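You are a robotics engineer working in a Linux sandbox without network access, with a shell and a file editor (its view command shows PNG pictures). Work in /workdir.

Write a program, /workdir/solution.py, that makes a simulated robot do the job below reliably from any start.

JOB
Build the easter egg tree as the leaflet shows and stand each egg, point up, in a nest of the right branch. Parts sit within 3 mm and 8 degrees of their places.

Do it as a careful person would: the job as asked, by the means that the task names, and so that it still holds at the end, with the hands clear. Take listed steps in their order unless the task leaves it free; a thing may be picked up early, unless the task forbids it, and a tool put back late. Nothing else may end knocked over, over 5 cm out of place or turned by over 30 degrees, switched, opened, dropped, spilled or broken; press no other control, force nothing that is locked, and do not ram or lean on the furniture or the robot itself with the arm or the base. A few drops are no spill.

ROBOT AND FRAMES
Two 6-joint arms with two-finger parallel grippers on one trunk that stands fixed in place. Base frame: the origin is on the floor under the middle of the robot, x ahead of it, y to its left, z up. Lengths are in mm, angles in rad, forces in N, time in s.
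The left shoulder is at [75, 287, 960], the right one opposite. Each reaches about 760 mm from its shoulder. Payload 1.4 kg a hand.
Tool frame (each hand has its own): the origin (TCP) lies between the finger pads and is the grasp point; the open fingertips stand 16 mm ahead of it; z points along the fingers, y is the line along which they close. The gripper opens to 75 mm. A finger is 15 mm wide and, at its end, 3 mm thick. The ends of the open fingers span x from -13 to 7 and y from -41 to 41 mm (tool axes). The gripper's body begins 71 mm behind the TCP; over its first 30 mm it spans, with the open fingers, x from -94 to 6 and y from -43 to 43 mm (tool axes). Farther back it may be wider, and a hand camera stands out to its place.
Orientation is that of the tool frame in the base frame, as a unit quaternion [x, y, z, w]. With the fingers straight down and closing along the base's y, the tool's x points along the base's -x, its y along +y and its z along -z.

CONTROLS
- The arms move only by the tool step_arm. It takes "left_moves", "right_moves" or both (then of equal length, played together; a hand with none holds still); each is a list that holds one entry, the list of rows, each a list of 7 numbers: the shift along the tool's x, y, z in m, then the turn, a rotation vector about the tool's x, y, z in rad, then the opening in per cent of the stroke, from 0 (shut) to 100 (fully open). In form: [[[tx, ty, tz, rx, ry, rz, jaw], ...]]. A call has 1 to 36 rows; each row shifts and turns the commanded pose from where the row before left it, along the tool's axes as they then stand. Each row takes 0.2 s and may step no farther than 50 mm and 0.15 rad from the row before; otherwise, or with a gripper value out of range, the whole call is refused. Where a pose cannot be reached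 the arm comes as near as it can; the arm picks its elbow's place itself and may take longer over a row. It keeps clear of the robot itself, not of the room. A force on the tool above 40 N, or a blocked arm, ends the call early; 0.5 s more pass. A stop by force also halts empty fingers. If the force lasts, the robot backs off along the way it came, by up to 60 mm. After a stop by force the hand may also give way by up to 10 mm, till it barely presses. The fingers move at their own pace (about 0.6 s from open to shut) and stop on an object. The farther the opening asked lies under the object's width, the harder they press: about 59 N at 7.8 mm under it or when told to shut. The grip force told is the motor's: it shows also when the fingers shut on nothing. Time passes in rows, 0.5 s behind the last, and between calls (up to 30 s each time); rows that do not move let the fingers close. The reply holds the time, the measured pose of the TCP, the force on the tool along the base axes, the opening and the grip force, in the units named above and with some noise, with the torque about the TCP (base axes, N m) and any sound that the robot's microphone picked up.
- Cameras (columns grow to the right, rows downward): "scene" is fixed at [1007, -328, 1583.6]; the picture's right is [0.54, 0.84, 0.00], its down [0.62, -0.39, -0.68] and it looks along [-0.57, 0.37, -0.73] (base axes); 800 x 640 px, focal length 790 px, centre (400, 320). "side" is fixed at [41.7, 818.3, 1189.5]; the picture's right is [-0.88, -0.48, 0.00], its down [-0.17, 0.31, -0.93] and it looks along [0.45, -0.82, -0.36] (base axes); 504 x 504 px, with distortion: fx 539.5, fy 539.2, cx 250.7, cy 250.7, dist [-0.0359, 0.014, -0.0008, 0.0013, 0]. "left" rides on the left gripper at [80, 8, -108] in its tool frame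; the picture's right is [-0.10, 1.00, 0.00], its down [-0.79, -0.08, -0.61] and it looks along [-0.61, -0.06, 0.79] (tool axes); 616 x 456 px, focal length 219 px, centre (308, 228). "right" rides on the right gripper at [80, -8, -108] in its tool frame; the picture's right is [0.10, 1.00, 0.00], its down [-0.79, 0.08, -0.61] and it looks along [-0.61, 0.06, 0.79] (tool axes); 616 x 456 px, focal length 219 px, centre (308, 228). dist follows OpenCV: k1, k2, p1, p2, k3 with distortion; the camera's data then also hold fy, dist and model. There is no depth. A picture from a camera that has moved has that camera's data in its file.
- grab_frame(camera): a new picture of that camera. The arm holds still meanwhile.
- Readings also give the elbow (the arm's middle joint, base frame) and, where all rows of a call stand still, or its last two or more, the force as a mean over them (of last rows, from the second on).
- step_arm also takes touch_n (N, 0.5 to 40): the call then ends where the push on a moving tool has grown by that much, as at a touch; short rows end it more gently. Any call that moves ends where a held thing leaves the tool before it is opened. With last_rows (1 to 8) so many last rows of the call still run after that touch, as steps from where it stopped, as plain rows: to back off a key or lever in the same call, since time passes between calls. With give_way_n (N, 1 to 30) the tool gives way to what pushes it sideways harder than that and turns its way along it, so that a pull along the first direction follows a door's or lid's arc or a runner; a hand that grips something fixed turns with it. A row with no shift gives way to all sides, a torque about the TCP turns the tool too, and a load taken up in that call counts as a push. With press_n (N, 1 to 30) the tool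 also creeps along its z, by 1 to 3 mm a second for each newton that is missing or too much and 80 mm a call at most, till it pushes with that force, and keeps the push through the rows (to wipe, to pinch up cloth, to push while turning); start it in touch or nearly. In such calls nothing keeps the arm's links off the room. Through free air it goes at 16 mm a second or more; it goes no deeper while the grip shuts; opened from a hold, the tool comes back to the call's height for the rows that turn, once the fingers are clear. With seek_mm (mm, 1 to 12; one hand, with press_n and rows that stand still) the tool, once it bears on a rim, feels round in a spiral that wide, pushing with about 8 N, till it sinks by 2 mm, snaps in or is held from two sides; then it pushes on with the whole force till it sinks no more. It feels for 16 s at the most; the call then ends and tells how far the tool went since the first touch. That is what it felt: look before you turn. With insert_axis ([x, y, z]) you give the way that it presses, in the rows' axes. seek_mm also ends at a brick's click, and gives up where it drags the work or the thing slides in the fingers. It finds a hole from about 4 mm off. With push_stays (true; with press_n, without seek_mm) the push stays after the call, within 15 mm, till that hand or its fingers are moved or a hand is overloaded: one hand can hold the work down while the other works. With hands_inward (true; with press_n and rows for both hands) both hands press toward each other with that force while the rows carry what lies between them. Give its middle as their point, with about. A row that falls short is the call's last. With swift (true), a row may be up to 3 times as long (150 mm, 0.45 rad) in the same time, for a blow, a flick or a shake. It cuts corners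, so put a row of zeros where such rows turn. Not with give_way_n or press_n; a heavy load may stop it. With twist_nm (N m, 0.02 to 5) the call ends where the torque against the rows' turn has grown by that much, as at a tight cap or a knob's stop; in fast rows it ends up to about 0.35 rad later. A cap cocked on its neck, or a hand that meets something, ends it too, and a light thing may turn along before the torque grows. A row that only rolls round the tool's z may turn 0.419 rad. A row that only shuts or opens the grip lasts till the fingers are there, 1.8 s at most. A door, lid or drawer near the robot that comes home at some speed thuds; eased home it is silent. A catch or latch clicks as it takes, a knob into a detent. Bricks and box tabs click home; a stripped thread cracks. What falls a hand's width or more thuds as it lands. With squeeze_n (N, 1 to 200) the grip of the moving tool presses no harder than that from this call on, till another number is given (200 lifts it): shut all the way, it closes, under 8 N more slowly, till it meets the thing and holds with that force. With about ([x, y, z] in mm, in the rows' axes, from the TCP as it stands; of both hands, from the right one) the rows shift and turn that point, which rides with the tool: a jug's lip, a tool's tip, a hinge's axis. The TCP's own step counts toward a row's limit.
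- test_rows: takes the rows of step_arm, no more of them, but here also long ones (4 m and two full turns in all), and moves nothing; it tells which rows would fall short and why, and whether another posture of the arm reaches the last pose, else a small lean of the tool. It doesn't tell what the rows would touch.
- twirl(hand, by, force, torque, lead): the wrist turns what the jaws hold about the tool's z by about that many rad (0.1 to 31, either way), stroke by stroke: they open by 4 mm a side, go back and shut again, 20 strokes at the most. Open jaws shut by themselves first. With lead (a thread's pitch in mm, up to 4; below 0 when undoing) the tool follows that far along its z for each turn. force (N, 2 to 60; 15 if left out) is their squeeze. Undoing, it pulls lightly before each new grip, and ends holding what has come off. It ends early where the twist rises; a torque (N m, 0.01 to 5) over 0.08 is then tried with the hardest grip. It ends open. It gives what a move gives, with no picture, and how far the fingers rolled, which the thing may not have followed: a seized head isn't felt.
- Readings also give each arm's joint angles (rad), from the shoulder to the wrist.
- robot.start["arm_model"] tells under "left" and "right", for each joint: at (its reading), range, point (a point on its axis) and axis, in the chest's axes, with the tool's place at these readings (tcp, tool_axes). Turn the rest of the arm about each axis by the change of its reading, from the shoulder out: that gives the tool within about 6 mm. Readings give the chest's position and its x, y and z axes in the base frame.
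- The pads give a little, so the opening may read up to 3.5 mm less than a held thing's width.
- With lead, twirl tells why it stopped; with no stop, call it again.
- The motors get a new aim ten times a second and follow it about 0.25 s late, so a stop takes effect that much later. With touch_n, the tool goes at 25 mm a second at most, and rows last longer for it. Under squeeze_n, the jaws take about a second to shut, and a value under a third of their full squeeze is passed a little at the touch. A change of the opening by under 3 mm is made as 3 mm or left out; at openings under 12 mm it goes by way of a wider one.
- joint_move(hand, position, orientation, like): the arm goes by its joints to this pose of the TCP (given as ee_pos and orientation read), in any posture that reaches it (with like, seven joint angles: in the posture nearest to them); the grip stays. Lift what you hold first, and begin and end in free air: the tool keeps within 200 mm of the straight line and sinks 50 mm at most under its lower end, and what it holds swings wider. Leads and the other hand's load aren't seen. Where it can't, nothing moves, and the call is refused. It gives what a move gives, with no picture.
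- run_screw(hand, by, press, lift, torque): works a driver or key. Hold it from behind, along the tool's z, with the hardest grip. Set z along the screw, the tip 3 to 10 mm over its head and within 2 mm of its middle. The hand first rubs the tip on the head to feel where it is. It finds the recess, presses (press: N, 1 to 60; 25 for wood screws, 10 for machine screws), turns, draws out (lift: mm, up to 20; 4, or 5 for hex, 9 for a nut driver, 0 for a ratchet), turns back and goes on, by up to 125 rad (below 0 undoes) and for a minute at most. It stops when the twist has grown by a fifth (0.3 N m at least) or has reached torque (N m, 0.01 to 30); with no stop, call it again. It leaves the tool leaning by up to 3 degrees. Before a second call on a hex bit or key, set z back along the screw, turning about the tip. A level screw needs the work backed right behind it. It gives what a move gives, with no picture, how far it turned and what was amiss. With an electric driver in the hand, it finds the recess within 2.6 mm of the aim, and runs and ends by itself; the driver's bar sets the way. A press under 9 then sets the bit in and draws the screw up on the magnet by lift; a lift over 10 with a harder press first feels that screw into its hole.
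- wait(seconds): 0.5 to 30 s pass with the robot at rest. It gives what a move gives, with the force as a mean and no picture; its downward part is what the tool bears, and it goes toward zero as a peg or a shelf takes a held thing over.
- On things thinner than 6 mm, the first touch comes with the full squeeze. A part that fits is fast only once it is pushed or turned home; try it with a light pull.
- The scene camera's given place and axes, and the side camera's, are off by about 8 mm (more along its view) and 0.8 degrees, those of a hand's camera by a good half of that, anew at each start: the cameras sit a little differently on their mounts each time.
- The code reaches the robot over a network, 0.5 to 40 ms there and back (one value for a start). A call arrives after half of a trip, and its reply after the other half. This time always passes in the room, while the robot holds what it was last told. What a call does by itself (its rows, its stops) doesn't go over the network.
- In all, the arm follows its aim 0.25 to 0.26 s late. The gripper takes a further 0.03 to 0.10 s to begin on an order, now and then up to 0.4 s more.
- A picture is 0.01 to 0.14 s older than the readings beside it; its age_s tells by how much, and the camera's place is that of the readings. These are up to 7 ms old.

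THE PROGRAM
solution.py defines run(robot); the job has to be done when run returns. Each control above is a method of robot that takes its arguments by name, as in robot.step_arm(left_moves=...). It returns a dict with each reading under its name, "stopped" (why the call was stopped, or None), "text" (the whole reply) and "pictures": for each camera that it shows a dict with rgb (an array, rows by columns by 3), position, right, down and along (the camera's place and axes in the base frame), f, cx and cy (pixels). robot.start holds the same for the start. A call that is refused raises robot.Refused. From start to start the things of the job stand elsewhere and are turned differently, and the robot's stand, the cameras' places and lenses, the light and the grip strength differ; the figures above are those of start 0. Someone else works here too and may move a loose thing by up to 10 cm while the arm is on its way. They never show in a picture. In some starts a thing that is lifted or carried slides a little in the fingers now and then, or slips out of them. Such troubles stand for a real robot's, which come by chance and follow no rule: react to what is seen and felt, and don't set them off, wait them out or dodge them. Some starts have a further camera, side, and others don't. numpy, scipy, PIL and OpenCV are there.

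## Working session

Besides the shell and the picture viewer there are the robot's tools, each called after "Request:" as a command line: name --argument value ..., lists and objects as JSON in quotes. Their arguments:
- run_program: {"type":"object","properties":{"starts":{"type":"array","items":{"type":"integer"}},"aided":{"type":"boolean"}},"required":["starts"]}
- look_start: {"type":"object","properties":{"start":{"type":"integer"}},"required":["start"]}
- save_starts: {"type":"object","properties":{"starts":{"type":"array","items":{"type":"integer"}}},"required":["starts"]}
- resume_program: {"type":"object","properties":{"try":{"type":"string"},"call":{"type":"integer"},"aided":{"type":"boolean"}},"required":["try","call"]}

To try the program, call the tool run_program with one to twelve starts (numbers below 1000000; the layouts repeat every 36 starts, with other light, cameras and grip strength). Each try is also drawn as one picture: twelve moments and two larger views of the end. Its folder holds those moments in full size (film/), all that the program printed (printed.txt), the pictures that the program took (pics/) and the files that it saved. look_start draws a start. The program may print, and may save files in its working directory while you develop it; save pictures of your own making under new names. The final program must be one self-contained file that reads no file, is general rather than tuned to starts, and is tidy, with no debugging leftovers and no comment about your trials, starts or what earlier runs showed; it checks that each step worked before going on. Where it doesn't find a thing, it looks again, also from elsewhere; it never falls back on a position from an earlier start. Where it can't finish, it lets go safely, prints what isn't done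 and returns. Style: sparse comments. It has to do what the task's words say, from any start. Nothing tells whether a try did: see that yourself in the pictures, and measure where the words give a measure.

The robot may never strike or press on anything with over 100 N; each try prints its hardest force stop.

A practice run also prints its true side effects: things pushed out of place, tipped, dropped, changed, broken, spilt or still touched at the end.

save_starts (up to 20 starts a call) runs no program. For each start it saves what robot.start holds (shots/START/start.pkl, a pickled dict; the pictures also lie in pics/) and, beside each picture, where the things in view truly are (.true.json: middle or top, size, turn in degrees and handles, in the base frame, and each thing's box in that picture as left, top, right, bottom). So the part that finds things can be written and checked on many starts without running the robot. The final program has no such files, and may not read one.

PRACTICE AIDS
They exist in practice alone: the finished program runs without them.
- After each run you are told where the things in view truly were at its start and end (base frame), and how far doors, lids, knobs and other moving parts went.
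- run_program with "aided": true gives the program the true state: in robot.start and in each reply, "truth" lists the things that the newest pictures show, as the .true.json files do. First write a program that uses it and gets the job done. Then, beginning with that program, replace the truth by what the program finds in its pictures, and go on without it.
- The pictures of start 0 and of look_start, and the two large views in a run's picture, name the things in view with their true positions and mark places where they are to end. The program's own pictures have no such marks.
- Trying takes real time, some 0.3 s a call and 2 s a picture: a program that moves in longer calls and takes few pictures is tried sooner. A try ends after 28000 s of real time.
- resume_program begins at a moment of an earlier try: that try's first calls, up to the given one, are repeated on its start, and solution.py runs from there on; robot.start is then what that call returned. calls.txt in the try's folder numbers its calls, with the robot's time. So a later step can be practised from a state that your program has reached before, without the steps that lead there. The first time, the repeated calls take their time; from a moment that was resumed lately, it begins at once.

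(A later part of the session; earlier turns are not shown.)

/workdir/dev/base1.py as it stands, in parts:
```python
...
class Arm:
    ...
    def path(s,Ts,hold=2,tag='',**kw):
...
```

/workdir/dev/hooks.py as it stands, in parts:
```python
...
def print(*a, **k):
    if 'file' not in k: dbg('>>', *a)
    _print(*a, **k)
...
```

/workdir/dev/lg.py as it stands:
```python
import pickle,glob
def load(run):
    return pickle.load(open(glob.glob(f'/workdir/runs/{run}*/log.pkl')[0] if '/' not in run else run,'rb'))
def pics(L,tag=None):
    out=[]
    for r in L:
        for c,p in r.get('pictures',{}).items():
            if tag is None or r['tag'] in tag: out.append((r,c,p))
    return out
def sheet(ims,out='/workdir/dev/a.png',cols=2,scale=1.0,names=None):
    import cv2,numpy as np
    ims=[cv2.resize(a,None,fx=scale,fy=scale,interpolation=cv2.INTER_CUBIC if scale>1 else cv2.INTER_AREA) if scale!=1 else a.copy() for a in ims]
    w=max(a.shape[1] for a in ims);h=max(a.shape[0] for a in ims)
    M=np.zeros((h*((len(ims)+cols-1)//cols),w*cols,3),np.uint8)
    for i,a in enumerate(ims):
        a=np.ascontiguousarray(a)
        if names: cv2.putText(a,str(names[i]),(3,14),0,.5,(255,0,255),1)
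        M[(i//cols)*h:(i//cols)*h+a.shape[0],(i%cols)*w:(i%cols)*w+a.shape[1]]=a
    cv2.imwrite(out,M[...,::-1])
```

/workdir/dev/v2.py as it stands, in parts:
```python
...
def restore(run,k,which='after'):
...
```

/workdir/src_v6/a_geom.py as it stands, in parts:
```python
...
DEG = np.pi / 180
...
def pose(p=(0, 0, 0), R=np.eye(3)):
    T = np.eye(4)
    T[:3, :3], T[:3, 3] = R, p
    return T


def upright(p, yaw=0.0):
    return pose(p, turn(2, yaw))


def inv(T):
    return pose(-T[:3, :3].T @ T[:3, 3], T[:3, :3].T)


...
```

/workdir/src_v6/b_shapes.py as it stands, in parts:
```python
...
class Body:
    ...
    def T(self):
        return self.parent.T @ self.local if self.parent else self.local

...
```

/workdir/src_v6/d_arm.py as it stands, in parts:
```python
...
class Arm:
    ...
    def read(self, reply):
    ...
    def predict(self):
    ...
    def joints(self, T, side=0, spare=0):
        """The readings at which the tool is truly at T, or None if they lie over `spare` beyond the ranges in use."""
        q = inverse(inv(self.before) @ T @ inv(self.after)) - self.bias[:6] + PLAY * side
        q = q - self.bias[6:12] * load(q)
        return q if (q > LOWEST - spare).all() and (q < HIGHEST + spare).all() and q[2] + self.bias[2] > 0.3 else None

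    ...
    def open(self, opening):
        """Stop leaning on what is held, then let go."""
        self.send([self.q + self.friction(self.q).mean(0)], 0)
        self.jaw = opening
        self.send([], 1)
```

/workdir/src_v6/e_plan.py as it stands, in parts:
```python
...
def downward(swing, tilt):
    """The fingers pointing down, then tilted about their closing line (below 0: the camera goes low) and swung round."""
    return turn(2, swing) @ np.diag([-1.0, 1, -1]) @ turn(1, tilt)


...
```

```bash
cd /workdir; sed -n 1,300p src/c_vision.py
```

```text
# ---------------------------------------------------------------- seeing

def mode(samples, start, width):
    for _ in range(6):
        weight = np.exp(-0.5 * (((samples - start) / width) ** 2).sum(1))
        start = (weight @ samples + 2 * start) / (weight.sum() + 2)
    return start


TONE_LEAST, TONE_STEP, TONE_CELLS = np.array([-0.9, -1.1, -2.4]), np.array([0.016, 0.02, 0.15]), (140, 140, 22)


@cache
def colour_table():
    """The odds of each stuff, on a grid of colours."""
    cells, table = np.float32(np.indices(TONE_CELLS).reshape(3, -1).T * TONE_STEP + TONE_LEAST), []
    for path, spread in COLOURS.values():
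        beads = np.concatenate([np.linspace(a, b, 8) for a, b in zip(path, path[1:])])
        table.append(((1 + cdist(cells / spread, beads / spread, 'sqeuclidean') / 8) ** -5.5).mean(1) / np.prod(spread) / 16)
    return np.float32(table)


def camera(picture):
    return pose(picture['position'], Rotation.from_matrix(np.c_[picture['right'], picture['down'], picture['along']]).as_matrix())


class View:
    """A picture from a camera whose pose is the body `eye`."""

    def __init__(self, picture, eye):
        self.eye, self.f = eye, picture['f']
        self.centre = np.array([picture['cx'], picture['cy']]) - 0.5
        self.rgb = cv2.GaussianBlur(np.asarray(picture['rgb'], np.float32), (0, 0), 0.6)
        self.size = np.array(self.rgb.shape[1::-1])
        r, g, b = np.log(self.rgb + 8).transpose(2, 0, 1)
        self.tone = np.stack([r - g, g - b, (r + g + b) / 3], -1)

    def project(self, points):
        c = apply(inv(self.eye.T), points)
        return c[..., :2] / np.maximum(c[..., 2:], 1e-3) * self.f + self.centre

    def inside(self, u, border=0):
        return ((u >= border) & (u <= self.size - 1 - border)).all(-1)

    def rays(self, u):
        return unit(np.c_[(u - self.centre) / self.f, np.ones(len(u))])

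    def cast(self, things, u):
        T = self.eye.T
        return cast(things, T[:3, 3], self.rays(u) @ T[:3, :3].T)

    def grid(self, step):
        return np.mgrid[:self.size[1]:step, :self.size[0]:step][::-1].transpose(1, 2, 0)

    def at(self, image, u):
        u = np.rint(np.clip(u, 0, self.size - 1)).astype(int)
        return image[u[..., 1], u[..., 0]]

    def balance(self, things, board=None):
        """Rate each pixel as each stuff, with the board and the table setting the colours. Returns the board's."""
        u = self.grid(8).reshape(-1, 2)
        tones, on_board = self.at(self.tone, u), self.cast(things, u)[2] == STUFFS.index('board')
        width, step = np.array([0.05, 0.07, 0.4]), np.mean(COLOURS['table'][0], 0)
        if board is None:
            fits = [np.exp(-0.5 * (((tones[:, None] - tones[on_board][::5] - d) / width) ** 2).sum(2)) for d in (0, step)]
            board = tones[on_board][::5][(fits[0][on_board].sum(0) * fits[1].sum(0)).argmax()]
        board = mode(tones[on_board], board, width)
        table = mode(tones[~on_board], board + step, width)
        light = table - step if (self.at(self.rgb, u)[on_board, 0] > 250).sum() > 0.3 * on_board.sum() else board
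        cells = [np.ravel_multi_index(np.moveaxis(np.rint((self.tone - zero - TONE_LEAST) / TONE_STEP).astype(int), 2, 0), TONE_CELLS, 'clip')
                 for zero in (light, board)]
        self.odds = np.array([odds[cells[i in PALE]] for i, odds in enumerate(colour_table())])
        # For each stuff: 1 where a pixel may be of it, -1 where it is plainly another, 0 where that cannot be told.
        rival = self.odds[:-1].max(0)
        agree = self.odds > rival / 5
        agree[PALE] = agree[PALE].any(0)
        akin = agree.copy()
        for kin in (REDS, GREENS, OCHRES):
            akin[kin] |= agree[kin].any(0)
        self.verdict = (np.int8(agree) - ~akin) * (rival > np.maximum(self.odds[-1], 0.3))
        return board

    def verdicts(self, stuff, u):
        col, row = np.moveaxis(np.clip(u + 0.5, 0, self.size - 1).astype(int), -1, 0)
        return self.verdict[stuff, row, col] * self.inside(u)

    def samples(self, things, wanted, margin):
        """Points on the wanted things, in the camera's axes, with their stuffs; small patches get more than their share."""
        u = np.mgrid[-margin:self.size[0] + margin:6, -margin:self.size[1] + margin:6].reshape(2, -1).T
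        depth, owner, stuff, _ = self.cast(things, u)
        patch = (owner + 1) * len(STUFFS) + stuff
        chance = np.sqrt(32 / np.bincount(patch)[patch]) * np.array([thing in wanted for thing in things] + [False])[owner]
        keep = np.random.default_rng(0).random(len(u)) < chance
        return self.rays(u[keep]) * depth[keep, None], stuff[keep]

    def discord(self, points, stuff, moves=np.zeros((1, 6))):
        """For each small move of the camera, the share of the points that fall on a wrong colour."""
        c = points - moves[:, None, :3] - np.cross(moves[:, None, 3:], points)
        verdict = self.verdicts(stuff, c[..., :2] / np.maximum(c[..., 2:], 1) * self.f + self.centre)
        return ((verdict < 0).sum(1) + 5) / ((verdict != 0).sum(1) + 20)

    def align(self, things, wanted, cov, rng):
        """Move the camera, within the doubt `cov`, to where the picture's colours best agree with the things."""
        root, (points, stuff) = np.linalg.cholesky(cov), self.samples(things, wanted, 48)
        tries, best = rng.normal(size=(900, 6)), np.zeros((1, 6))
        for _ in range(7):
            tries = np.r_[best, tries]
            best = tries[np.argsort(self.discord(points, stuff, tries @ root.T) + 0.006 * (tries ** 2).sum(1))[:20]]
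            tries = best[rng.integers(20, size=250)] + rng.multivariate_normal(np.zeros(6), np.cov(best.T) * 0.4, 250)
        self.eye.local = self.eye.local @ screw(root @ best[0])

    def locate(self, things, wanted, enough=0.45, widenings=(0, 2, 10, 4, 40)):
        """Fit the camera to the edges of the wanted things, by way of their colours if need be. Returns the fit's merit."""
        eye, start, cov, rng = self.eye, self.eye.local, self.eye.cov, np.random.default_rng(0)
        best, wide = (-np.inf, start), cov + np.diag(np.repeat([2, 0.01], 3) ** 2)
        for i, widening in enumerate(widenings):
            eye.local, eye.cov = best[1] if i % 2 else start, wide * widening if widening else cov
            if widening:
                self.align(things, wanted, eye.cov, rng)
            refine([self], things, [eye], (12, 6, 3), wanted)
            found, off = self.last.found, twist(inv(start) @ eye.local)
            merit = found.sum() / (len(found) + 20) - 2 * self.discord(*self.samples(things, wanted, 0))[0]
            best = max(best, (merit - 0.02 * np.sqrt(off @ np.linalg.solve(wide, off)), eye.local), key=lambda fit: fit[0])
            if best[0] > enough:
                break
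        merit, eye.local = best
        return merit

    def outline(self, things, wanted):
        """Points on the visible edges of the wanted things, their normals in the picture and what is on either side."""
        eye, parts = self.eye.T[:3, 3], []
        for thing in wanted:
            T = thing.T
            origin = apply(inv(T), eye)
            for solid in thing.solids:
                front = (solid.planes[:, :3] @ origin + solid.planes[:, 3] > 0)[solid.faces]
                ends = solid.ends[(front[:, 0] != front[:, 1]) | (front.all(1) & solid.sharp)]
                gap = (6 if thing.kind == 'board' else 3) * max(np.linalg.norm(origin - solid.centre), 100) / self.f
                marks = np.r_[0, np.cumsum(np.linalg.norm(ends[:, 1] - ends[:, 0], axis=1))]
                along = np.arange(gap / 2, marks[-1], gap)
                k = np.searchsorted(marks, along) - 1
                way = unit(ends[k, 1] - ends[k, 0])
                x = ends[k, 0] + way * (along - marks[k])[:, None]
                rows = np.c_[x, apply(T, x), way @ T[:3, :3].T, np.full(len(x), things.index(thing))]
                ringed = (thing.kind in EGGS) & (rows[:, 5] < BOARD_LEVEL + 10)
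                parts.append(rows[(x[:, 2] > solid.span[0]) & (x[:, 2] < solid.span[1]) & ~ringed])
        rows = np.concatenate(parts)
        rows = rows[self.inside(self.project(rows[:, 3:6]), 4)]
        local, world, way, owner = rows[:, :3], rows[:, 3:6], rows[:, 6:9], rows[:, 9].astype(int)
        u, far = self.project(world), np.linalg.norm(world - eye, axis=1)
        n = unit(self.project(world + 0.1 * way) - u) @ [[0, 1], [-1, 0]]
        depth, met, stuff, normal = (a.reshape(3, len(u), *a.shape[1:])
                                     for a in self.cast(things, np.r_[u, u - 1.2 * n, u + 1.2 * n]))
        hidden = (depth[0] < far - 1) | ((met[1:] != owner) & (depth[1:] < far - 8)).any(0) | (met[1:] != owner).all(0)
        plain = (stuff[1] == stuff[2]) & ((normal[1] * normal[2]).sum(1) > 0.8) & (abs(depth[1] - depth[2]) < 8)
        keep = ~hidden & ~plain & (stuff[1:] != STUFFS.index('grip')).any(0)
        outward = (met[1] == owner) * 1.0 - (met[2] == owner)
        return SimpleNamespace(local=local[keep], owner=owner[keep], u=u[keep], n=n[keep], sides=stuff[1:, keep], outward=outward[keep])

    def across(self, m, steps):
        """The colours at these steps (pixels) across the outline m, and where they were taken."""
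        line = np.float32(m.u[:, None] + m.n[:, None] * steps[:, None])
        beside = np.float32(m.n @ [[0, 1], [-1, 0]])[:, None]
        if not len(line):
            return np.zeros((0, len(steps), 3)), line
        return sum(cv2.remap(self.rgb, line + k * beside, None, cv2.INTER_LINEAR, borderMode=cv2.BORDER_REPLICATE)
                   for k in (-1, 0, 1)) / 3, line

    def match(self, things, wanted, reach):
        """The outline, with the best edge within reach (pixels) across each point and how good that edge is."""
        m = self.outline(things, wanted)
        steps = np.arange(-reach - 5, reach + 5.1, 0.5)
        rgb, line = self.across(m, steps)
        slope = np.linalg.norm(np.gradient(rgb, axis=1), axis=2) * 2
        pixel = np.rint(np.clip(line, 0, self.size - 1)).astype(int)
        first, second = (self.odds[side[:, None], pixel[..., 1], pixel[..., 0]] for side in m.sides)
        vote = ndimage.uniform_filter1d((first - second) / (first + second + 1), 7, axis=1)
        change = (np.roll(vote, 6, 1) - np.roll(vote, -6, 1)) / 2
        alike = np.isin(m.sides, [STUFFS.index('bird'), STUFFS.index('board')]).all(0) | (m.sides[0] == m.sides[1])
        trust = np.where(alike[:, None], 0.3 * (reach < 5), np.clip(change + 0.2 * (reach < 5), 0, 1))
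        peak = (slope >= np.roll(slope, 1, 1)) & (slope >= np.roll(slope, -1, 1)) & (abs(steps) <= reach) & (slope > 2.5)
        merit = peak * trust * np.minimum(slope / 12, 1)
        j = np.clip((merit * slope ** 0.3 * np.exp(-0.5 * (steps / reach) ** 2)).argmax(1), 1, len(steps) - 2)
        a, b, c = (slope[np.arange(len(j)), j + k] for k in (-1, 0, 1))
        m.goal = m.u + m.n * (steps[j] + np.clip(0.25 * (a - c) / np.minimum(a - 2 * b + c, -1e-6), -1, 1))[:, None]
        m.weight = merit[np.arange(len(j)), j]
        return m


def refine(views, things, free, reaches, wanted=None):
    """Move the free bodies until the things' outlines lie on the edges in the views.

    Returns, for each thing, how many outline points were in sight and which share of them found an edge.
    """
    priors = [(vars(body).pop('rest', body.local), np.linalg.inv(body.cov)) for body in free]
    for reach in reaches:
        matches = [view.match(things, wanted or things, reach) for view in views]
        for tolerance in np.array([1, 0.7, 0.5, 0.4]) * reach / 4 + 0.3:
            H, g = block_diag(*[P for _, P in priors]), np.concatenate(
                [P @ twist(inv(body.local) @ rest) for body, (rest, P) in zip(free, priors)])
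            poses = np.array([thing.T for thing in things])
            for view, m in zip(views, matches):
                world = np.einsum('nij,nj->ni', poses[m.owner, :3], np.c_[m.local, np.ones(len(m.local))])
                m.miss = ((m.goal - view.project(world)) * m.n).sum(1)
                c = apply(inv(view.eye.T), world)
                push = (np.c_[m.n, -(m.n * c[:, :2]).sum(1) / c[:, 2]] * view.f / c[:, 2:]) @ view.eye.T[:3, :3].T
                J = np.zeros((len(world), 6 * len(free)))
                for i, body in enumerate(free):
                    sign = np.array([body in thing.chain() for thing in things])[m.owner] * 1.0 - (body is view.eye)
                    k, T = np.flatnonzero(sign), body.T
                    along = push[k] @ T[:3, :3] * sign[k, None]
                    J[k, 6 * i:6 * i + 6] = np.c_[along, np.cross(apply(inv(T), world[k]), along)]
                weight = m.weight / (1 + (m.miss / tolerance) ** 2) ** 2 / max(0.7, tolerance) ** 2
                # Blur and shade shift and swell each outline as a whole, by a part of a pixel.
                slack = np.c_[0.2 * m.n, 0.4 * m.outward][:, None] * (m.owner[:, None] == np.unique(m.owner))[..., None]
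                rows = np.c_[J, m.miss, slack.reshape(len(J), 3 * slack.shape[1])]
                M, n = rows.T @ (rows * weight[:, None]), len(g) + 1
                M = M[:n, :n] - M[:n, n:] @ np.linalg.solve(M[n:, n:] + np.eye(len(M) - n), M[n:, :n])
                H, g = H + M[:-1, :-1], g + M[:-1, -1]
            for body, d in zip(free, np.linalg.solve(H, g).reshape(-1, 6)):
                body.local = body.local @ screw(d)
    cov = np.linalg.inv(H)
    for i, body in enumerate(free):
        body.cov = cov[6 * i:6 * i + 6, 6 * i:6 * i + 6]
    for view, m in zip(views, matches):
        view.last, m.found = m, (m.weight > 0.05) & (abs(m.miss) < 1)
    owner, found = np.concatenate([m.owner for m in matches]), np.concatenate([m.found for m in matches])
    return {thing: ((owner == i).sum(), found[owner == i].sum() / max((owner == i).sum(), 1)) for i, thing in enumerate(things)}


# ---------------------------------------------------------------- finding

LYING_EGG, STANDING_EGG = (4, 4, 0.5, 1.5, 1.5, 15), (4, 4, 0.3, 0.3, 0.3, 2)


def resting(kind):
    """The ways a thing can rest on a level surface, as poses about a point of that surface."""
    def spun(T, step, end=360):
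        return [upright((0, 0, 0), yaw) @ T for yaw in np.arange(0, end, step) * DEG]

    if kind in REACH:
        return spun(np.eye(4), 4, 180)
    if kind == 'bird':
        sides = [pose((0, 32 * s, 13.5), turn(0, 99 * s * DEG)) for s in (-1, 1)]
        return spun(np.eye(4), 8) + spun(sides[0], 8) + spun(sides[1], 8)
    lying = pose((-24, 0, 13.5), turn(1, np.pi / 2)) if kind == 'trunk piece' else pose((-21.3, 0, 27), turn(1, 104 * DEG))
    return [np.eye(4)] + ([] if kind == 'foot' else spun(lying, 15))


@cache
def skin(kind):
    """Points spread over a thing's surface, with their normals, the area each stands for and their stuff."""
    rng, parts = np.random.default_rng(0), []
    solids = [solid for solid in SHAPES[kind] if solid.span != UNSEEN]
    for solid in solids:
        t = solid.triangles
        area = np.linalg.norm(np.cross(t[:, 1] - t[:, 0], t[:, 2] - t[:, 0]), axis=1) / 2
        k = rng.choice(len(t), 400, p=area / area.sum())
        points = np.einsum('nk,nkj->nj', rng.dirichlet([1, 1, 1], 400), t[k])
        bare = np.flatnonzero(np.all([(other.distance(points) > 0.19) | (other is solid) for other in solids], 0))
        few = bare[:180 // len(solids)]
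        parts.append((points[few], solid.normals[k[few]], np.full(len(few), area.sum() * len(bare) / 400 / len(few)),
                      np.full(len(few), solid.stuff)))
    return [np.concatenate(a) for a in zip(*parts)]


def likeness(views, things, thing):
    """A thing's pixels: the share with a wrong colour and that in sight (of its worst piece), and the count with the right one."""
    points, normals, area, stuff = skin(thing.kind)
    piece = np.unique(stuff + 0.5 * (points[:, 0] > 0) * (stuff == STUFFS.index('nest')), return_inverse=True)[1]
    points, normals, tally, shown = apply(thing.T, points), normals @ thing.T[:3, :3].T, 0, 0
    for view in views:
        to_eye, u = view.eye.T[:3, 3] - points, view.project(points)
        far = np.linalg.norm(to_eye, axis=1)
        facing, bare = (to_eye * normals).sum(1) / far, view.cast(things, u)[0] > far - 1.5
        pixels, verdict = area * facing * (facing > 0.3) * (view.f / far) ** 2, view.verdicts(stuff, u) * bare
        tally = tally + np.array([np.bincount(piece, pixels * view.inside(u) * (verdict == sign)) for sign in (-1, 0, 1)])
        shown = np.maximum(shown, (np.bincount(piece, pixels * bare * view.inside(u)) + 1) / (np.bincount(piece, pixels) + 1))
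    return SimpleNamespace(wrong=(tally[0] / ((1, 0.5, 1) @ tally + 30)).max(), right=tally[2].sum(), shown=shown.min())


def gains(view, things):
    """For every third pixel: how much better each stuff explains it than the things do, and their depth."""
    u = view.grid(3)
    depth, _, stuff, _ = view.cast(things, u.reshape(-1, 2))
    odds, stuff = view.odds[:, ::3, ::3], stuff.reshape(u.shape[:2])
    known = np.where(stuff < 2, odds[:2].max(0), np.take_along_axis(odds, stuff[None], 0)[0])
    return np.clip(np.log((odds + 1) / (known + 1)), -2.5, 2.5) * view.verdict[:, ::3, ::3].any(0), depth.reshape(u.shape[:2])


def evidence(views, maps, surface, T, shifts):
    """How much a thing posed at T and moved by each of the shifts adds to explaining the views."""
    points, normals, area, stuff = surface
    points, normals, total = apply(T, points), normals @ T[:3, :3].T, 0
    for view, (gain, depth) in zip(views, maps):
        to_eye = view.eye.T[:3, 3] - points - shifts[:, None]
        far = np.linalg.norm(to_eye, axis=2)
        pixels = area * np.maximum((to_eye * normals).sum(2), 0) * view.f ** 2 / far ** 3
```

```bash
cd /workdir; sed -n 301,590p src/c_vision.py
```

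```text
        u = view.project(points + shifts[:, None])
        col, row = np.moveaxis(((np.clip(u, 0, view.size - 3) + 1.5) / 3).astype(int), 2, 0)
        total = total + (gain[stuff, row, col] * pixels * view.inside(u) * (depth[row, col] > far - 6)).sum(1)
    return total


def candidates(views, things, kind, spots, seats):
    """The likeliest poses of one more thing of this kind, resting on one of the spots, and the seats that it may be in."""
    maps, surface, rests = [gains(view, things) for view in views], skin(kind), resting(kind)
    hint = 0
    for view, (gain, _) in zip(views, maps):
        near, u = ndimage.uniform_filter(gain[SHAPES[kind][0].stuff], 3), view.project(spots + UP * 16)
        hint = hint + np.maximum(near[tuple((np.clip(u, 0, view.size - 1)[:, ::-1] / 3).astype(int).T)], 0) * view.inside(u)
    spots = spots[np.argsort(-hint)[:max(min((hint > 0.5).sum(), 900), 1)]]
    scores = np.array([evidence(views, maps, surface, T, spots) for T in rests])
    ways, least = np.array([T[:3, 2] for T in rests]), max(0.2 * scores.max(), 30)
    found = []
    for standing in (True, False) * 4:
        i, j = np.unravel_index((scores * ((ways[:, 2:] > 0.5) == standing)).argmax(), scores.shape)
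        if scores[i, j] > least:
            found.append(shifted(rests[i], spots[j]))
            scores[np.ix_(np.linalg.norm(ways - ways[i], axis=1) < 1, np.linalg.norm(spots - spots[j], axis=1) < 14)] = 0
    return found, [T for T in seats if evidence(views, maps, surface, T, np.zeros((1, 3)))[0] > least]


def wings(view, things):
    """The red patches in a view that have pale wood all round them and are none of the things, each as its pixels."""
    red = view.odds[REDS].max(0) > np.delete(view.odds, REDS, 0).max(0)
    pale = view.odds[PALE].max(0) > np.delete(view.odds, PALE, 0).max(0) / 4
    labels, found = ndimage.label(red, np.ones((3, 3)))[0], []
    for i, (rows, cols) in enumerate(ndimage.find_objects(labels)):
        window = np.s_[max(rows.start - 5, 0):rows.stop + 5, max(cols.start - 5, 0):cols.stop + 5]
        away, green = ndimage.distance_transform_edt(labels[window] != i + 1), view.rgb[window][..., 1]
        rim = (away > 2) & (away < 3.5)
        if 8 < (away == 0).sum() < 3000 and pale[window][rim].mean() > 0.65:
            half = (np.percentile(green[away == 0], 10) + np.median(green[rim])) / 2
            patch, rim = (np.argwhere(mask)[:, ::-1] + (window[1].start, window[0].start) for mask in ((away < 2) & (green < half), rim))
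            within, around = (np.isin(view.cast(things, u)[2], REDS).sum() / max(len(u), 1) for u in (patch, rim))
            vivid = len(patch) > 20 and np.percentile(view.at(view.tone, patch)[:, 0], 80) > np.median(view.at(view.tone, rim)[:, 0]) + 0.35
            if vivid and (within < 0.2 or around > within - 0.15):
                found.append(patch)
    return found


def bird_candidates(views, things, kind, spots, seats):
    """The bird has the board's colour, so it is sought by its wing: resting poses that lay the wing on a red patch."""
    found, best = [], []
    for view in views:
        eye = view.eye.T[:3, 3]
        for patch, rest, level in product(wings(view, things), resting(kind), (spots[:, 2].min(), spots[:, 2].max())):
            ray = view.eye.T[:3, :3] @ np.r_[(patch.mean(0) - view.centre) / view.f, 1]
            corners = apply(rest, [(x, -7.4 * np.sign(ray @ rest[:3, 1]), z) for x, z in WING]) + UP * level
            shift = eye + ray * (corners[:, 2].mean() - eye[2]) / ray[2] - corners.mean(0)
            triangle = np.c_[view.project(corners + shift), np.ones(3)]
            shared = (np.c_[patch, np.ones(len(patch))] @ np.linalg.pinv(triangle) > -0.03).all(1).sum()
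            overlap = shared / (abs(np.linalg.det(triangle)) * 0.6 + len(patch) - shared)
            if overlap > 0.65 and ray[2] < 0 and np.linalg.norm(spots - shift - UP * level, axis=1).min() < 9:
                found.append((shifted(rest, shift + UP * level), overlap))
    for T, _ in sorted(found, key=lambda pair: -pair[1]):
        if all(np.linalg.norm((T - other)[:3] * (1, 1, 1, 0.02)) > 0.5 for other in best):
            best.append(T)
    return best[:12], seats


def riders(things, thing):
    return [other for other in things if thing in other.chain()]


def fit_alone(views, things, thing, T, spread, reaches):
    """Fit one thing, with all that it carries, from the pose T, and tell how well the views bear it out."""
    thing.put(T, spread, thing.parent)
    refine(views, things, [thing], reaches, riders(things, thing))
    found, weight, miss = np.concatenate([(view.last.found, view.last.weight, view.last.miss) for view in views], 1)
    fit = likeness(views, things, thing)
    fit.quality = (found + weight * np.exp(-2 * miss ** 2)).sum() / (len(miss) + 10) - fit.wrong
    fit.share, fit.T, fit.cov = found.sum() / max(len(miss), 1), thing.T, thing.cov
    return fit


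def as_it_is(views, things, thing, favour):
    """The thing's present estimate as a fit, favoured over others."""
    T, cov = thing.T, thing.cov
    fit = fit_alone(views, things, thing, T, np.ones(6), (3, 1.5))
    fit.T, fit.cov, fit.quality = T, cov, fit.quality + favour
    return fit


def keep_best(thing, fits):
    best = max(fits, key=lambda fit: fit.quality)
    thing.put(best.T, np.zeros(6), thing.parent)
    thing.cov = best.cov
    return best


def fit_spin(views, things, thing):
    """Turn a thing with a square peg about its axis to where the peg's edges stand out best."""
    start, angles, scores = thing.local, np.arange(-45, 45, 3) * DEG, []
    for angle in angles:
        thing.local, score = start @ upright((0, 0, 0), angle), 0
        for view in views:
            m = view.outline(things, [thing])
            tones = np.log(view.across(m, np.arange(-1.4, 1.5, 0.7))[0][m.local[:, 2] > PEGS[thing.kind][0] + 1] + 8)
            contrast = np.linalg.norm(tones[:, 2:] - tones[:, :-2], axis=2).max(1)
            score += (contrast / (contrast + 0.12) - 0.3).sum()
        scores.append(score + np.exp(-(angle / 0.15) ** 2))
    thing.local = start @ upright((0, 0, 0), angles[np.argmax(scores)])
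    thing.cov[5, 5] += (2 * DEG) ** 2
    refine(views, things, [thing], (2, 1.5), [thing])


def fit_tipping(views, things, branch):
    """Fit a branch and all above it, trying the angles that an egg may have tipped it to."""
    level = upright(branch.T[:3, 3], heading(branch.T))
    poses = [branch.T] + [level @ pose(R=turn(1, angle * DEG)) for angle in (0, -3.5, 3.5, -7, 7)]
    keep_best(branch, [fit_alone(views, things, branch, T, (3, 2, 1, 2, 2, 1.5), (7, 3, 1.5)) for T in poses])


@cache
def egg_turns():
    """Every way that an egg may be turned, about 5 degrees apart; a quarter turn about its axis makes no difference."""
    k = np.arange(1600)
    angles = [(swing, tilt, spin) for swing, tilt in zip(k * 2.39996, np.arccos(1 - (k + 0.5) / 800)) for spin in np.arange(0, 90, 5) * DEG]
    return np.float32(Rotation.from_euler('ZYZ', angles).as_matrix())


def strokes(view, things, egg):
    """Round an egg: the picture's small pale marks, scaled by their spread, where nothing hides it, and the patch's corner."""
    belly = apply(egg.T, UP * EGG_BELLY)
    far = np.linalg.norm(belly - view.eye.T[:3, 3])
    size, middle = view.f / apply(inv(view.eye.T), belly)[2], view.project(belly)
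    if not 0.6 < size < 4 or not view.inside(middle):
        return None
    half = int(45 * size)
    u = np.rint(middle) + np.mgrid[-half:half + 1, -half:half + 1][::-1].transpose(1, 2, 0)
    pale = cv2.morphologyEx(np.log(view.at(view.rgb, u).min(2) + 15), cv2.MORPH_TOPHAT, np.ones((2 * int(1.6 * size + 0.7) + 1,) * 2))
    clear = view.cast([thing for thing in things if thing is not egg], u.reshape(-1, 2))[0].reshape(pale.shape) > far - 3
    clear = ndimage.binary_erosion(clear & view.inside(u), iterations=2)
    own = clear & (view.cast([egg], u.reshape(-1, 2))[1] == 0).reshape(pale.shape)
    if own.sum() < 150:
        return None
    pale = np.minimum(pale, np.percentile(pale[own], 93))
    return view, np.float32((pale - pale[own].mean()) / (pale[own].std() + 1e-6) * clear), np.float32(clear), u[0, 0]


def paint_match(patches, belly, turns):
    """For each of the turns of an egg about its belly: by how many spreads of chance its paint agrees with the patches."""
    (points, normals, pale), agreement, weights = egg_paint(), 0, 1
    for view, marks, clear, corner in patches:
        back = inv(view.eye.T)
        R, centre = np.float32(back[:3, :3]) @ turns, np.float32(apply(back, belly))
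        x, y, z = (R[:, i] @ points.T + centre[i] for i in range(3))
        facing = -(np.float32(unit(centre)) @ R) @ normals.T - 20 / np.linalg.norm(centre)
        col, row = (c / z * np.float32(view.f) + np.float32(zero) for c, zero in zip((x, y), view.centre - corner))
        weight = np.clip(np.float32(3 * facing - 0.5), 0, 1) * pale
        agreement = agreement + (weight * cv2.remap(marks, col, row, cv2.INTER_LINEAR)).sum(1)
        weights = weights + (weight ** 2 * cv2.remap(clear, col, row, cv2.INTER_NEAREST)).sum(1)
    return agreement / np.sqrt(weights + 10)


def fit_paint(views, things, egg):
    """A fit of an egg, turned to where its paint is seen; None if that cannot be made out. The egg is left as it is."""
    patches = list(filter(None, (strokes(view, things, egg) for view in views)))
    if not patches:
        return None
    start, was, rng, fits = egg.T, (egg.local, egg.cov), np.random.default_rng(0), []

    def polish(belly, turns, spreads):
        for spread in spreads:
            nudges = Rotation.from_rotvec(np.r_[[[0, 0, 0]], rng.normal(size=(40, 3)) * spread * DEG]).as_matrix()
            tries = np.float32(nudges @ turns[:, None])
            scores = paint_match(patches, belly, tries.reshape(-1, 3, 3)).reshape(len(turns), -1)
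            turns = tries[np.arange(len(turns)), scores.argmax(1)]
        return turns, scores.max(1)

    belly = apply(start, UP * EGG_BELLY)
    turns, scores = polish(belly, egg_turns()[np.argsort(-paint_match(patches, belly, egg_turns()))[:60]], (2.5, 1.3))
    while len(fits) < 5 and scores.max() > 0:
        R, place = turns[scores.argmax()], belly
        scores[turns[:, :, 2] @ R[:, 2] > 0.97] = 0
        for reaches in (5, 2.5, 1.5), (2.5, 1.5):
            least = Rotation.align_vectors([R[:, 2]], [start[:3, 2]])[0].as_matrix() @ start[:3, :3]
            fit = fit_alone(views, things, egg, pose(place - least[:, 2] * EGG_BELLY, least), (2, 2, 2, 0.5, 0.5, 0.5), reaches)
            place = apply(fit.T, UP * EGG_BELLY)
            (R,), (fit.paint,) = polish(place, R[None], (2.5, 1.5, 0.7))
        fit.quality += fit.paint / 4 + 0.1 * R[:, 2] @ start[:3, 2]
        fits.append(fit)
    egg.local, egg.cov = was
    best = max(fits, key=lambda fit: fit.quality, default=None)
    clear = all(slant(fit.T, best.T) < 14 * DEG or fit.quality < best.quality - 0.45 for fit in fits)
    return best if best and clear and best.paint > 5 and best.share + 0.03 * best.paint > 0.7 else None


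def fit_tilt(views, things, egg, usual):
    """Fit an egg in a nest: as its paint shows, else by its outline, with the usual pose favoured over those rolled over."""
    def fit(T):
        return fit_alone(views, things, egg, T, (3, 3, 3, 8, 8, 8), (6, 3, 1.5))

    def rolled(angle, count):
        belly = pose(UP * EGG_BELLY)
        return [fit(usual @ belly @ screw(np.r_[0, 0, 0, turn(2, k * 2 * np.pi / count)[0] * angle * DEG]) @ inv(belly)) for k in range(count)]

    fits = [fit(egg.T), fit_alone(views, things, egg, usual, (2, 2, 1, 2, 2, 2), (5, 2.5, 1.5))]
    plain = fits[1]
    plain.quality += 0.15
    if plain.share < 0.7:
        fits += rolled(30, 5) + rolled(75, 7)
    best = keep_best(egg, fits)
    painted = fit_paint(views, things, egg)
    return keep_best(egg, [plain if slant(painted.T, usual) < 10 * DEG else painted]) if painted else best


def fit_lying(views, things, egg):
    """Fit a loose egg as standing, which is favoured, or as lying on its side; its paint has the last word."""
    def fit(rest, spread, nudge=(0, 0)):
        belly = apply(egg.T, UP * EGG_BELLY)[:2] + nudge
        return fit_alone(views, things, egg, shifted(rest, np.r_[belly, level]), spread, (6, 3, 1.5))

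    start, level, lying = egg.T, BOARD_LEVEL - 12 * (apply(egg.T, UP * EGG_BELLY)[2] < BOARD_LEVEL + 14.5), resting(egg.kind)[1:]
    fits = [as_it_is(views, things, egg, 0.06)] if abs(start[2, 2] - lying[0][2, 2]) < 0.08 else []
    for rest, nudge in [(T, (0, 0)) for T in lying[::2]] + [(np.eye(4), d) for d in ((0, 0), (5, 0), (-5, 0), (0, 5), (0, -5))]:
        egg.put(start, np.ones(6))
        fits.append(fit(rest, LYING_EGG if lean(rest) else STANDING_EGG, nudge))
        fits[-1].quality += 0.12 * (not lean(rest))
    best = keep_best(egg, fits)
    painted = fit_paint(views, things, egg)
    if not painted or slant(painted.T, best.T) < 8 * DEG:
        return best
    rest = min(np.eye(4), upright((0, 0, 0), np.arctan2(*painted.T[1::-1, 2])) @ lying[0], key=lambda T: slant(T, painted.T))
    return fit(rest, STANDING_EGG) if slant(rest, painted.T) < 14 * DEG else keep_best(egg, [painted])


def fit_slid(views, things, part, way):
    """Fit a held part as if it had slid along the fingers."""
    poses = [shifted(part.T, way * far) for far in (-5, 4, 8, 13, 18)]
    return keep_best(part, [as_it_is(views, things, part, 0.08)] + [
        fit_alone(views, things, part, T, (2, 2, 2, 1.5, 1.5, 1.5), (5, 2.5, 1.5)) for T in poses])


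def fit_widely(views, things, thing, axes, spread):
    """Fit a thing from many poses that are strewn round its present one by `spread` (mm, degrees) in the given axes."""
    rng, fits = np.random.default_rng(0), [as_it_is(views, things, thing, 0.15)]
    for scale in np.linspace(1.2, 0.4, 24):
        best = keep_best(thing, fits)
        if best.share > 0.8:
            break
        frame = pose(apply(best.T, skin(thing.kind)[0].mean(0)), axes)
        T = frame @ screw(rng.normal(size=6) * spread * np.repeat([scale, scale * DEG], 3)) @ inv(frame) @ best.T
        fits.append(fit_alone(views, things, thing, T, (4, 4, 4, 6, 6, 6), (10, 5, 2.5, 1.5)))
    return keep_best(thing, fits)


def find(views, things, kind, spots, seats):
    """The best fit of one more thing of this kind to the views, with the trust that it earns; or None."""
    thing, fits = Thing(kind, np.eye(4), np.ones(6)), []
    for seated, poses in enumerate((bird_candidates if kind == 'bird' else candidates)(views, things, kind, spots, seats)):
        for T in poses:
            lying = lean(T) > 1
            spread = LYING_EGG if kind in EGGS else (5, 5, 2, 10, 10, 15)
            spread = (3, 3, 3, 5, 5, 10) if seated else spread if lying else (5, 5, 0.1, 0.1, 0.1, 15)
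            fit = fit_alone(views, things + [thing], thing, T, spread, (8, 4, 2, 1.5))
            if seated and kind in EGGS:
                fit = fit_tilt(views, things + [thing], thing, T)
            fit.thing = Thing(kind, fit.T, spread)
            fit.trust = (fit.quality + 0.25 * (kind == 'bird') - (0.25 if kind in EGGS else 0.1) * lying) * min(fit.shown / (0.5 if seated else 0.7), 1)
            if fit.quality > 0.35 and fit.wrong < 0.3 and fit.right > 60 and (seated or Room(things).gap(part_balls(kind, fit.T)) > -6):
                fits.append(fit)
    return max(fits, key=lambda fit: fit.trust * fit.right ** 0.2, default=None)


def find_board(view, level):
    """Where a level board at this height best lies between table on all sides, as the view shows it."""
    area = Thing('board', upright((450, 0, level)), np.ones(6))
    area.solids = [Solid(box((-250, 250), (-600, 600), (-1, 0)), 'board')]
    view.balance([area])
    cells = np.mgrid[50:950:5, -800:800:5].transpose(1, 2, 0)
    u = view.project(np.dstack([cells, np.full(cells.shape[:2], level)]))
    table, board = view.at(view.odds[0], u), view.at(view.odds[1], u)
    vote = np.float32((board - table) / (board + table + 1) * view.inside(u))
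    best = []
    for yaw in np.arange(-9, 10, 3) * DEG:
        off = abs(np.mgrid[-230:231:5, -440:441:5].transpose(1, 2, 0) @ turn(2, yaw)[:2, :2]) - (150, 370)
        edge = off.max(2)
        score = cv2.filter2D(vote, -1, np.float32(np.where(edge < 0, 0.3 + 0.7 * (edge > -40), -1.0 * (edge < 40))),
                             borderType=cv2.BORDER_CONSTANT)
        best.append((score.max(), yaw, *cells.reshape(-1, 2)[score.argmax()]))
    _, yaw, x, y = max(best)
    return upright((x, y, level), yaw)
```

```bash
cd /workdir; cat dev/dry.py; cat dev/dryall.sh; cat dev/v2.py; ls runs | tail -30 | tr '\n' ' '; ls shots | tr '\n' ' '
```

```text
# kinematic dry run with perfect sight
import sys,os,pickle,json,glob,time
os.makedirs('/tmp/dry%d'%os.getpid(),exist_ok=True);os.chdir('/tmp/dry%d'%os.getpid())
exec(compile(open('/workdir/dev/clean.py').read(),'/workdir/dev/clean.py','exec'))
np.set_printoptions(precision=1,suppress=True,linewidth=200)
def kind_of(n): return n.replace(' easter','').replace('pale work ','').replace('egg tree ','').replace('wooden ','')
def true_pose(o):
    k=kind_of(o['name']);c=np.array(o['centre'])
    if o['tilt']<5: return upright([c[0],c[1],752],0 if k=='board' else (o['yaw']+90*(k=='bird'))*DEG)
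    R=turn(2,o['yaw']*DEG)@(turn(1,np.pi/2)@turn(2,.3) if k!='bird' else turn(0,99*DEG))
    if k=='trunk piece' and c[1]>-200 and c[0]<400 and R[0,2]>0: R=turn(2,np.pi)@R
    P=np.concatenate([s.points for s in SHAPES[k]])@R.T
    if FLIP: R=turn(2,FLIP*DEG)@R;P=P@turn(2,FLIP*DEG).T
    t=c-(P.min(0)+P.max(0))/2;t[2]=(740 if c[2]<760 else 752)-P[:,2].min()
    return pose(t,R)
class Mock:
    class Refused(Exception): pass
    def __init__(s,st):
        s.start=pickle.load(open(f'/workdir/shots/{st}/start.pkl','rb'));tr={}
        for f in glob.glob(f'/workdir/shots/{st}/pics/*.true.json'):
            for o in json.load(open(f))['things']: tr[tuple(o['centre'])]=o
        s.tr=list(tr.values());s.t=0;s.calls=0;s.pics=0
class Dry(Job):
    def survey(s):
        for o in s.robot.tr:
            k=kind_of(o['name'])
            if k=='board': s.board.local=true_pose(o)
            elif k in SHAPES: s.parts.append(Thing(k,true_pose(o),np.ones(6)))
        f=s.loose('foot')[0];s.tree=[f,Thing('peg',upright(f.T[:3,3]),np.ones(6),f)];s.parts.append(s.tree[1])
        for a in s.arms: a.follow([a.home]);a.doubt*=0.01
    def look(s,arms):
        s.robot.pics+=len(arms);return {t:1 for t in s.things}
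    def plan(s,part,site,f):
        m=Job.plan(s,part,site,f);m.goal=site;return m
    def review(s,*a):
        s.parts+=GONE;GONE.clear();s.leads=[]
    def forget(s,p):
        T=p.T;Job.forget(s,p);p.local=T;GONE.append(p)
    def pick(s,part,m,site,least):
        W[0]=m.grasp.width
        if VERB or m.cost>12: LOG.append('%s %s c%.0f%s t%.0f%s'%(part.kind.split()[0],m.arm.name[0],m.cost,'*'*(m.site is not m.goal),np.arcsin(m.grasp.T[2,0])/DEG,' rough'*m.grasp.rough))
        N[0]+=1
        Job.pick(s,part,m,site,least)
    def relieve(s):
        a=s.steadier
        if a: LOG.append('PAIR' if not s.wants_steadying(s.sites[s.tree[-1]]) else 'SINGLE')
        Job.relieve(s)
    def watch(s,arm,t,*a,**k):
        o=Job.watch(s,arm,t,*a,**k);d=np.linalg.norm(arm.eye.T[:3,3]-t)
        if not o or d>300: LOG.append('watch %s %.0f'%(o,d))
        return o
def fit_spin(*a): pass
Job.views=[]
Dry.search=lambda s,*a:None
FLIP=float(os.environ.get('FLIP',0));GONE=[];W=[0];N=[0];VERB=os.environ.get('V')
def send(s,aims,rest,**o):
    n=0
    for aim in aims:
        w=twist(inv(forward(s.q))@forward(aim));n+=int(max(np.linalg.norm(w[:3])/48,np.linalg.norm(w[3:])/.145))+1
        s.q=np.clip(s.q,aim-s.friction(aim)[1],aim-s.friction(aim)[0])
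    s.robot.t+=.2*(n+rest)+.5;s.robot.calls+=1
    s.opening=s.jaw if s.jaw else W[0];s.predict()
Arm.send=send
def print(*a):
    if 'placed' not in a: LOG.append('!'+' '.join(map(str,a)))
    if sum(l[0]=='!' for l in LOG)>2: raise KeyError('many')
if __name__=='__main__':
  for st in map(int,sys.argv[1:]):
    LOG=[];GONE.clear();N[0]=0;t0=time.time();rb=Mock(st);j=Dry(rb)
    try: j.build();j.withdraw()
    except (Mishap,KeyError) as e: LOG.append('FAIL '+str(e))
    sys.stdout.write('%d: picks %d sim %.0fs pics %d cpu %.0fs | %s\n'%(st,N[0],rb.t,rb.pics,time.time()-t0,' | '.join(LOG)));sys.stdout.flush()
#!/bin/bash
cd /workdir; export OMP_NUM_THREADS=1
echo "$@" | tr ' ' '\n' | xargs -P2 -I{} sh -c 'timeout 500 python3 dev/dry.py {} 2>&1 || echo {}: TIMEOUT' > dev/dry.txt
import pickle,json,sys,time,glob,os
for _f in ('a_geom','b_shapes','c_vision','d_arm','e_plan','f_job'): exec(compile(open(f'/workdir/src/{_f}.py').read(),_f,'exec'))
sys.path.insert(0,'/workdir/dev')
from lg import sheet
np.set_printoptions(precision=2,suppress=True,linewidth=200)
def rundir(r): return glob.glob(f'/workdir/runs/{r}')[0]
def picture(run,call,cam):
    f=sorted((x for x in glob.glob(f'{rundir(run)}/pics/*.png') if '/000_' not in x),key=lambda x:int(os.path.basename(x).split('_')[0]))[call-1][:-4];assert cam in f[-6:],f;p=json.load(open(f+'.json'));p['rgb']=cv2.imread(f+'.png')[...,::-1].copy();return p
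class Replay:
    class Refused(Exception): pass
    def __init__(s,run,call): s.run,s.call=run,call
    def grab_frame(s,camera):
        s.call+=1;return {'pictures':{camera:picture(s.run,s.call,camera)}}
_snaps={}
def snaps(run):
    if run not in _snaps: _snaps[run]=pickle.load(open(rundir(run)+'/snaps.pkl','rb'))
    return _snaps[run]
def restore(run,k,which='after'):
    sn=snaps(run)[k];st=sn[which];job=Job.__new__(Job);B=[]
    for kind,local,cov,par in st['bodies']:
        b=Body(local) if kind=='eye' else Thing(kind,local,np.ones(6));b.local,b.cov=local.copy(),cov.copy();B.append(b)
    for b,x in zip(B,st['bodies']): b.parent=B[x[3]] if x[3] is not None else None
    job.board,job.parts,job.tree,job.rings=B[0],B[1:-4],[B[i] for i in st['tree']],list(st['rings']);job.arms=[];job.furnish();job.views=[];job.leads=[];job.sites={B[i]:Site(B[x[0]],x[1],x[2],x[3],[]) for i,x in st.get("sites",{}).items()}
    for i,x in st.get('sites',{}).items():
        if len(x)>4: job.sites[B[i]].place=x[4];job.sites[B[i]].supports=[B[i].parent]
    job.overseer=Body(st.get('overseer',np.eye(4)));job.seen={}
    for b,c in zip(B,st.get('checked',[])): b.checked=c
    for k_,v in st.get('job',{}).items(): setattr(job,k_,v)
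    job.robot=Replay(run,sn['before']['pic'] if 'before' in sn else st['pic']-2)
    for i,d in enumerate(st['arms']):
        a=Arm.__new__(Arm);vars(a).update({k:(v.copy() if hasattr(v,'copy') else v) for k,v in d.items()});a.hand,a.eye=B[-4+i],B[-2+i];a.held=B[d['held']] if d['held'] is not None else None;a.hand.solids=hand_shape(a.opening);a.forearm=Thing('forearm',a.foot@pose(links(a.q)[1],turn(2,a.q[0])@turn(1,a.q[1]+a.q[2]-BEND)),np.ones(6));a.robot=job.robot;job.arms.append(a)
    job.arms[0].mate,job.arms[1].mate=job.arms[::-1]
    job.steadier=next((a for a in job.arms if a.name==st.get('steadier')),None)
    return job,[a for n in sn['arms'] for a in job.arms if a.name==n]
def overlay(view,things,centre=None,half=60,size=500,draw=True,gamma=1):
    H,W=view.raw.shape[:2]
    if centre is None: s=size/W*1.0;o=np.zeros(2);wh=(size,int(H*s))
    else: s=size/2/half;o=view.project(np.array(centre,float))-half;wh=(size,size)
    a=cv2.warpAffine(view.raw,np.array([[s,0,-o[0]*s],[0,s,-o[1]*s]]),wh,flags=cv2.INTER_CUBIC if s>1 else cv2.INTER_AREA)
    if gamma!=1: a=np.uint8(255*(a/255.)**gamma)
    if draw:
        m=view.outline(things,things)
        for p in (m.u-o)*s: cv2.circle(a,tuple(map(int,np.round(p*8))),10 if s>2 else 5,(255,0,255) if s<=2 else (0,255,255),-1,cv2.LINE_AA,3)
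    return a
def views_of(job,arms):
    out=[]
    for a in arms:
        p=job.robot.grab_frame(a.name)['pictures'][a.name];v=View(p,a.eye);v.raw=p['rgb'];out.append(v)
    return out
013_start86 013_start87 013_start89 013_start92 013_start99 014_start109 014_start110 014_start112 014_start115 014_start116 014_start117 014_start119 014_start122 014_start123 014_start126 014_start135 014_start143 015_start0 016_start156 016_start157 016_start160 016_start163 016_start165 016_start167 016_start169 016_start172 016_start174 016_start175 016_start177 016_start178 0 1 10 102 11 12 13 14 15 16 17 18 19 2 20 21 22 23 24 25 26 27 28 29 3 30 31 32 33 34 35 36 37 38 4 40 43 45 49 5 50 51 53 6 63 66 7 76 78 8 86 89 9 90 92 97 
```

```bash
cd /workdir; export OMP_NUM_THREADS=1; cat > dev/c1.py <<'E'
exec(open('/workdir/dev/v2.py').read())
BC={0:(420,60),1:(470,10),2:(420,60),3:(470,110),4:(520,60),5:(470,10),6:(520,60),7:(470,60),8:(470,-40),9:(470,110),10:(420,60),11:(470,160),12:(470,10),13:(420,10),14:(520,-40),15:(370,160),16:(420,110),17:(520,60),18:(520,110),19:(420,-40),20:(520,110),21:(420,160),22:(470,60),23:(470,10),24:(470,10),25:(520,60),26:(370,60),27:(370,160),28:(370,110),29:(470,-40),30:(520,60),31:(470,-40),32:(420,160),33:(470,-40),34:(370,160),35:(370,10)}
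def slack(arm,B):
    out=[]
    for p,R in (((540,60*-arm.sign,960),downward(arm.sign*np.pi/2,-50*DEG)),((600,-200*arm.sign,790),downward(arm.sign*np.pi/3,-50*DEG))):
        s=[d for d in range(-60,80) if arm.joints(B@pose(np.array(p)+(d,0,0),R),0,0.035) is not None]
        out.append(max(s) if s else None)
    return out
for d in sorted(glob.glob('runs/01[3-6]_*')):
    r=os.path.basename(d);st=int(r.split('start')[1])
    try: job,_=restore(r,-1)
    except Exception as e: print(r,e);continue
    B=job.board.T@inv(upright((*BC[st%36],752)))
    print(r,st%36,[slack(a,B) for a in job.arms],'elbow bias',[round(a.bias[2]+a.bias[8]*0.6,3) for a in job.arms],'board off',job.board.T[:2,3]-BC[st%36])
for a in job.arms:
    a.bias[:]=0;a.hand.local=inv(a.mount);a.predict()
print('nominal',[slack(a,np.eye(4)) for a in job.arms])
E
python3 dev/c1.py
```

```text
013_start72 0 [[-3, 64], [7, 75]] elbow bias [np.float64(0.005), np.float64(0.011)] board off [ 5.58 -0.29]
013_start73 1 [[13, 79], [14, 79]] elbow bias [np.float64(0.004), np.float64(0.005)] board off [-0.67 -1.26]
013_start74 2 [[15, 79], [-6, 63]] elbow bias [np.float64(0.011), np.float64(-0.004)] board off [ 0.9  -4.21]
013_start76 4 [[0, 71], [24, 79]] elbow bias [np.float64(-0.016), np.float64(0.011)] board off [-0.66 -2.84]
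013_start79 7 [[27, 79], [18, 79]] elbow bias [np.float64(0.002), np.float64(0.003)] board off [-5.13  5.29]
013_start81 9 [[12, 79], [9, 78]] elbow bias [np.float64(-0.006), np.float64(0.005)] board off [-0.21  5.15]
013_start83 11 [[18, 79], [15, 79]] elbow bias [np.float64(0.007), np.float64(-0.048)] board off [-6.83  8.23]
013_start86 14 [[21, 79], [9, 75]] elbow bias [np.float64(-0.044), np.float64(0.01)] board off [3.58 0.69]
013_start87 15 [[15, 79], [18, 79]] elbow bias [np.float64(0.006), np.float64(0.002)] board off [-6.09  0.97]
013_start89 17 [[22, 79], [7, 76]] elbow bias [np.float64(-0.019), np.float64(-0.014)] board off [0.81 3.6 ]
013_start92 20 [[9, 78], [6, 76]] elbow bias [np.float64(-0.0), np.float64(0.008)] board off [ 2.06 -3.55]
013_start99 27 [[-2, 66], [17, 79]] elbow bias [np.float64(0.015), np.float64(-0.018)] board off [12.16  1.53]
014_start109 1 [[15, 79], [17, 79]] elbow bias [np.float64(0.003), np.float64(0.014)] board off [0.82 2.6 ]
014_start110 2 [[15, 79], [-4, 65]] elbow bias [np.float64(0.012), np.float64(-0.01)] board off [ 0.46 -6.51]
014_start112 4 [[6, 75], [22, 79]] elbow bias [np.float64(0.017), np.float64(-0.016)] board off [-3.32 -9.6 ]
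014_start115 7 [[26, 79], [21, 79]] elbow bias [np.float64(-0.015), np.float64(0.007)] board off [-15.38 -15.28]
014_start116 8 [[18, 79], [-21, 48]] elbow bias [np.float64(0.008), np.float64(-0.011)] board off [12.65  5.81]
014_start117 9 [[13, 79], [9, 78]] elbow bias [np.float64(0.003), np.float64(-0.002)] board off [-3.    2.81]
014_start119 11 [[18, 79], [14, 79]] elbow bias [np.float64(0.006), np.float64(0.005)] board off [-0.96  0.54]
014_start122 14 [[19, 79], [10, 79]] elbow bias [np.float64(-0.031), np.float64(0.014)] board off [-0.14  4.17]
014_start123 15 [[14, 79], [21, 79]] elbow bias [np.float64(0.013), np.float64(-0.01)] board off [3.71 0.44]
014_start126 18 [[17, 79], [4, 73]] elbow bias [np.float64(-0.013), np.float64(-0.008)] board off [0.13 7.96]
014_start135 27 [[-5, 65], [26, 79]] elbow bias [np.float64(-0.0), np.float64(0.001)] board off [12.08 -4.42]
014_start143 35 [[8, 78], [0, 68]] elbow bias [np.float64(-0.007), np.float64(0.007)] board off [3.49 3.39]
015_start0 [Errno 2] No such file or directory: '/workdir/runs/015_start0/snaps.pkl'
016_start156 12 [[4, 73], [5, 75]] elbow bias [np.float64(-0.003), np.float64(-0.014)] board off [  3.54 -12.76]
016_start157 13 [[18, 79], [4, 73]] elbow bias [np.float64(0.006), np.float64(-0.001)] board off [-3.02  4.55]
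016_start160 16 [[8, 77], [-3, 65]] elbow bias [np.float64(0.006), np.float64(-0.001)] board off [-2.32  3.48]
016_start163 19 [[5, 75], [23, 79]] elbow bias [np.float64(-0.002), np.float64(0.004)] board off [ 0.63 -2.32]
016_start165 21 [[16, 79], [11, 79]] elbow bias [np.float64(-0.006), np.float64(0.011)] board off [-5.29 -4.97]
016_start167 23 [[11, 79], [17, 79]] elbow bias [np.float64(-0.001), np.float64(0.01)] board off [0.18 1.14]
016_start169 25 [[13, 79], [5, 74]] elbow bias [np.float64(0.003), np.float64(-0.001)] board off [-1.77 10.8 ]
016_start172 28 [[4, 74], [0, 68]] elbow bias [np.float64(0.008), np.float64(0.013)] board off [-4.86 -0.5 ]
016_start174 30 [[0, 68], [23, 79]] elbow bias [np.float64(-0.004), np.float64(0.001)] board off [0.26 0.95]
016_start175 31 [[2, 71], [10, 79]] elbow bias [np.float64(0.005), np.float64(-0.006)] board off [ 2.47 -4.16]
016_start177 33 [[17, 79], [0, 68]] elbow bias [np.float64(0.013), np.float64(0.01)] board off [5.68 4.9 ]
016_start178 34 [[29, 79], [-3, 65]] elbow bias [np.float64(0.013), np.float64(-0.002)] board off [-10.45   0.11]
nominal [[12, 79], [12, 79]]
```

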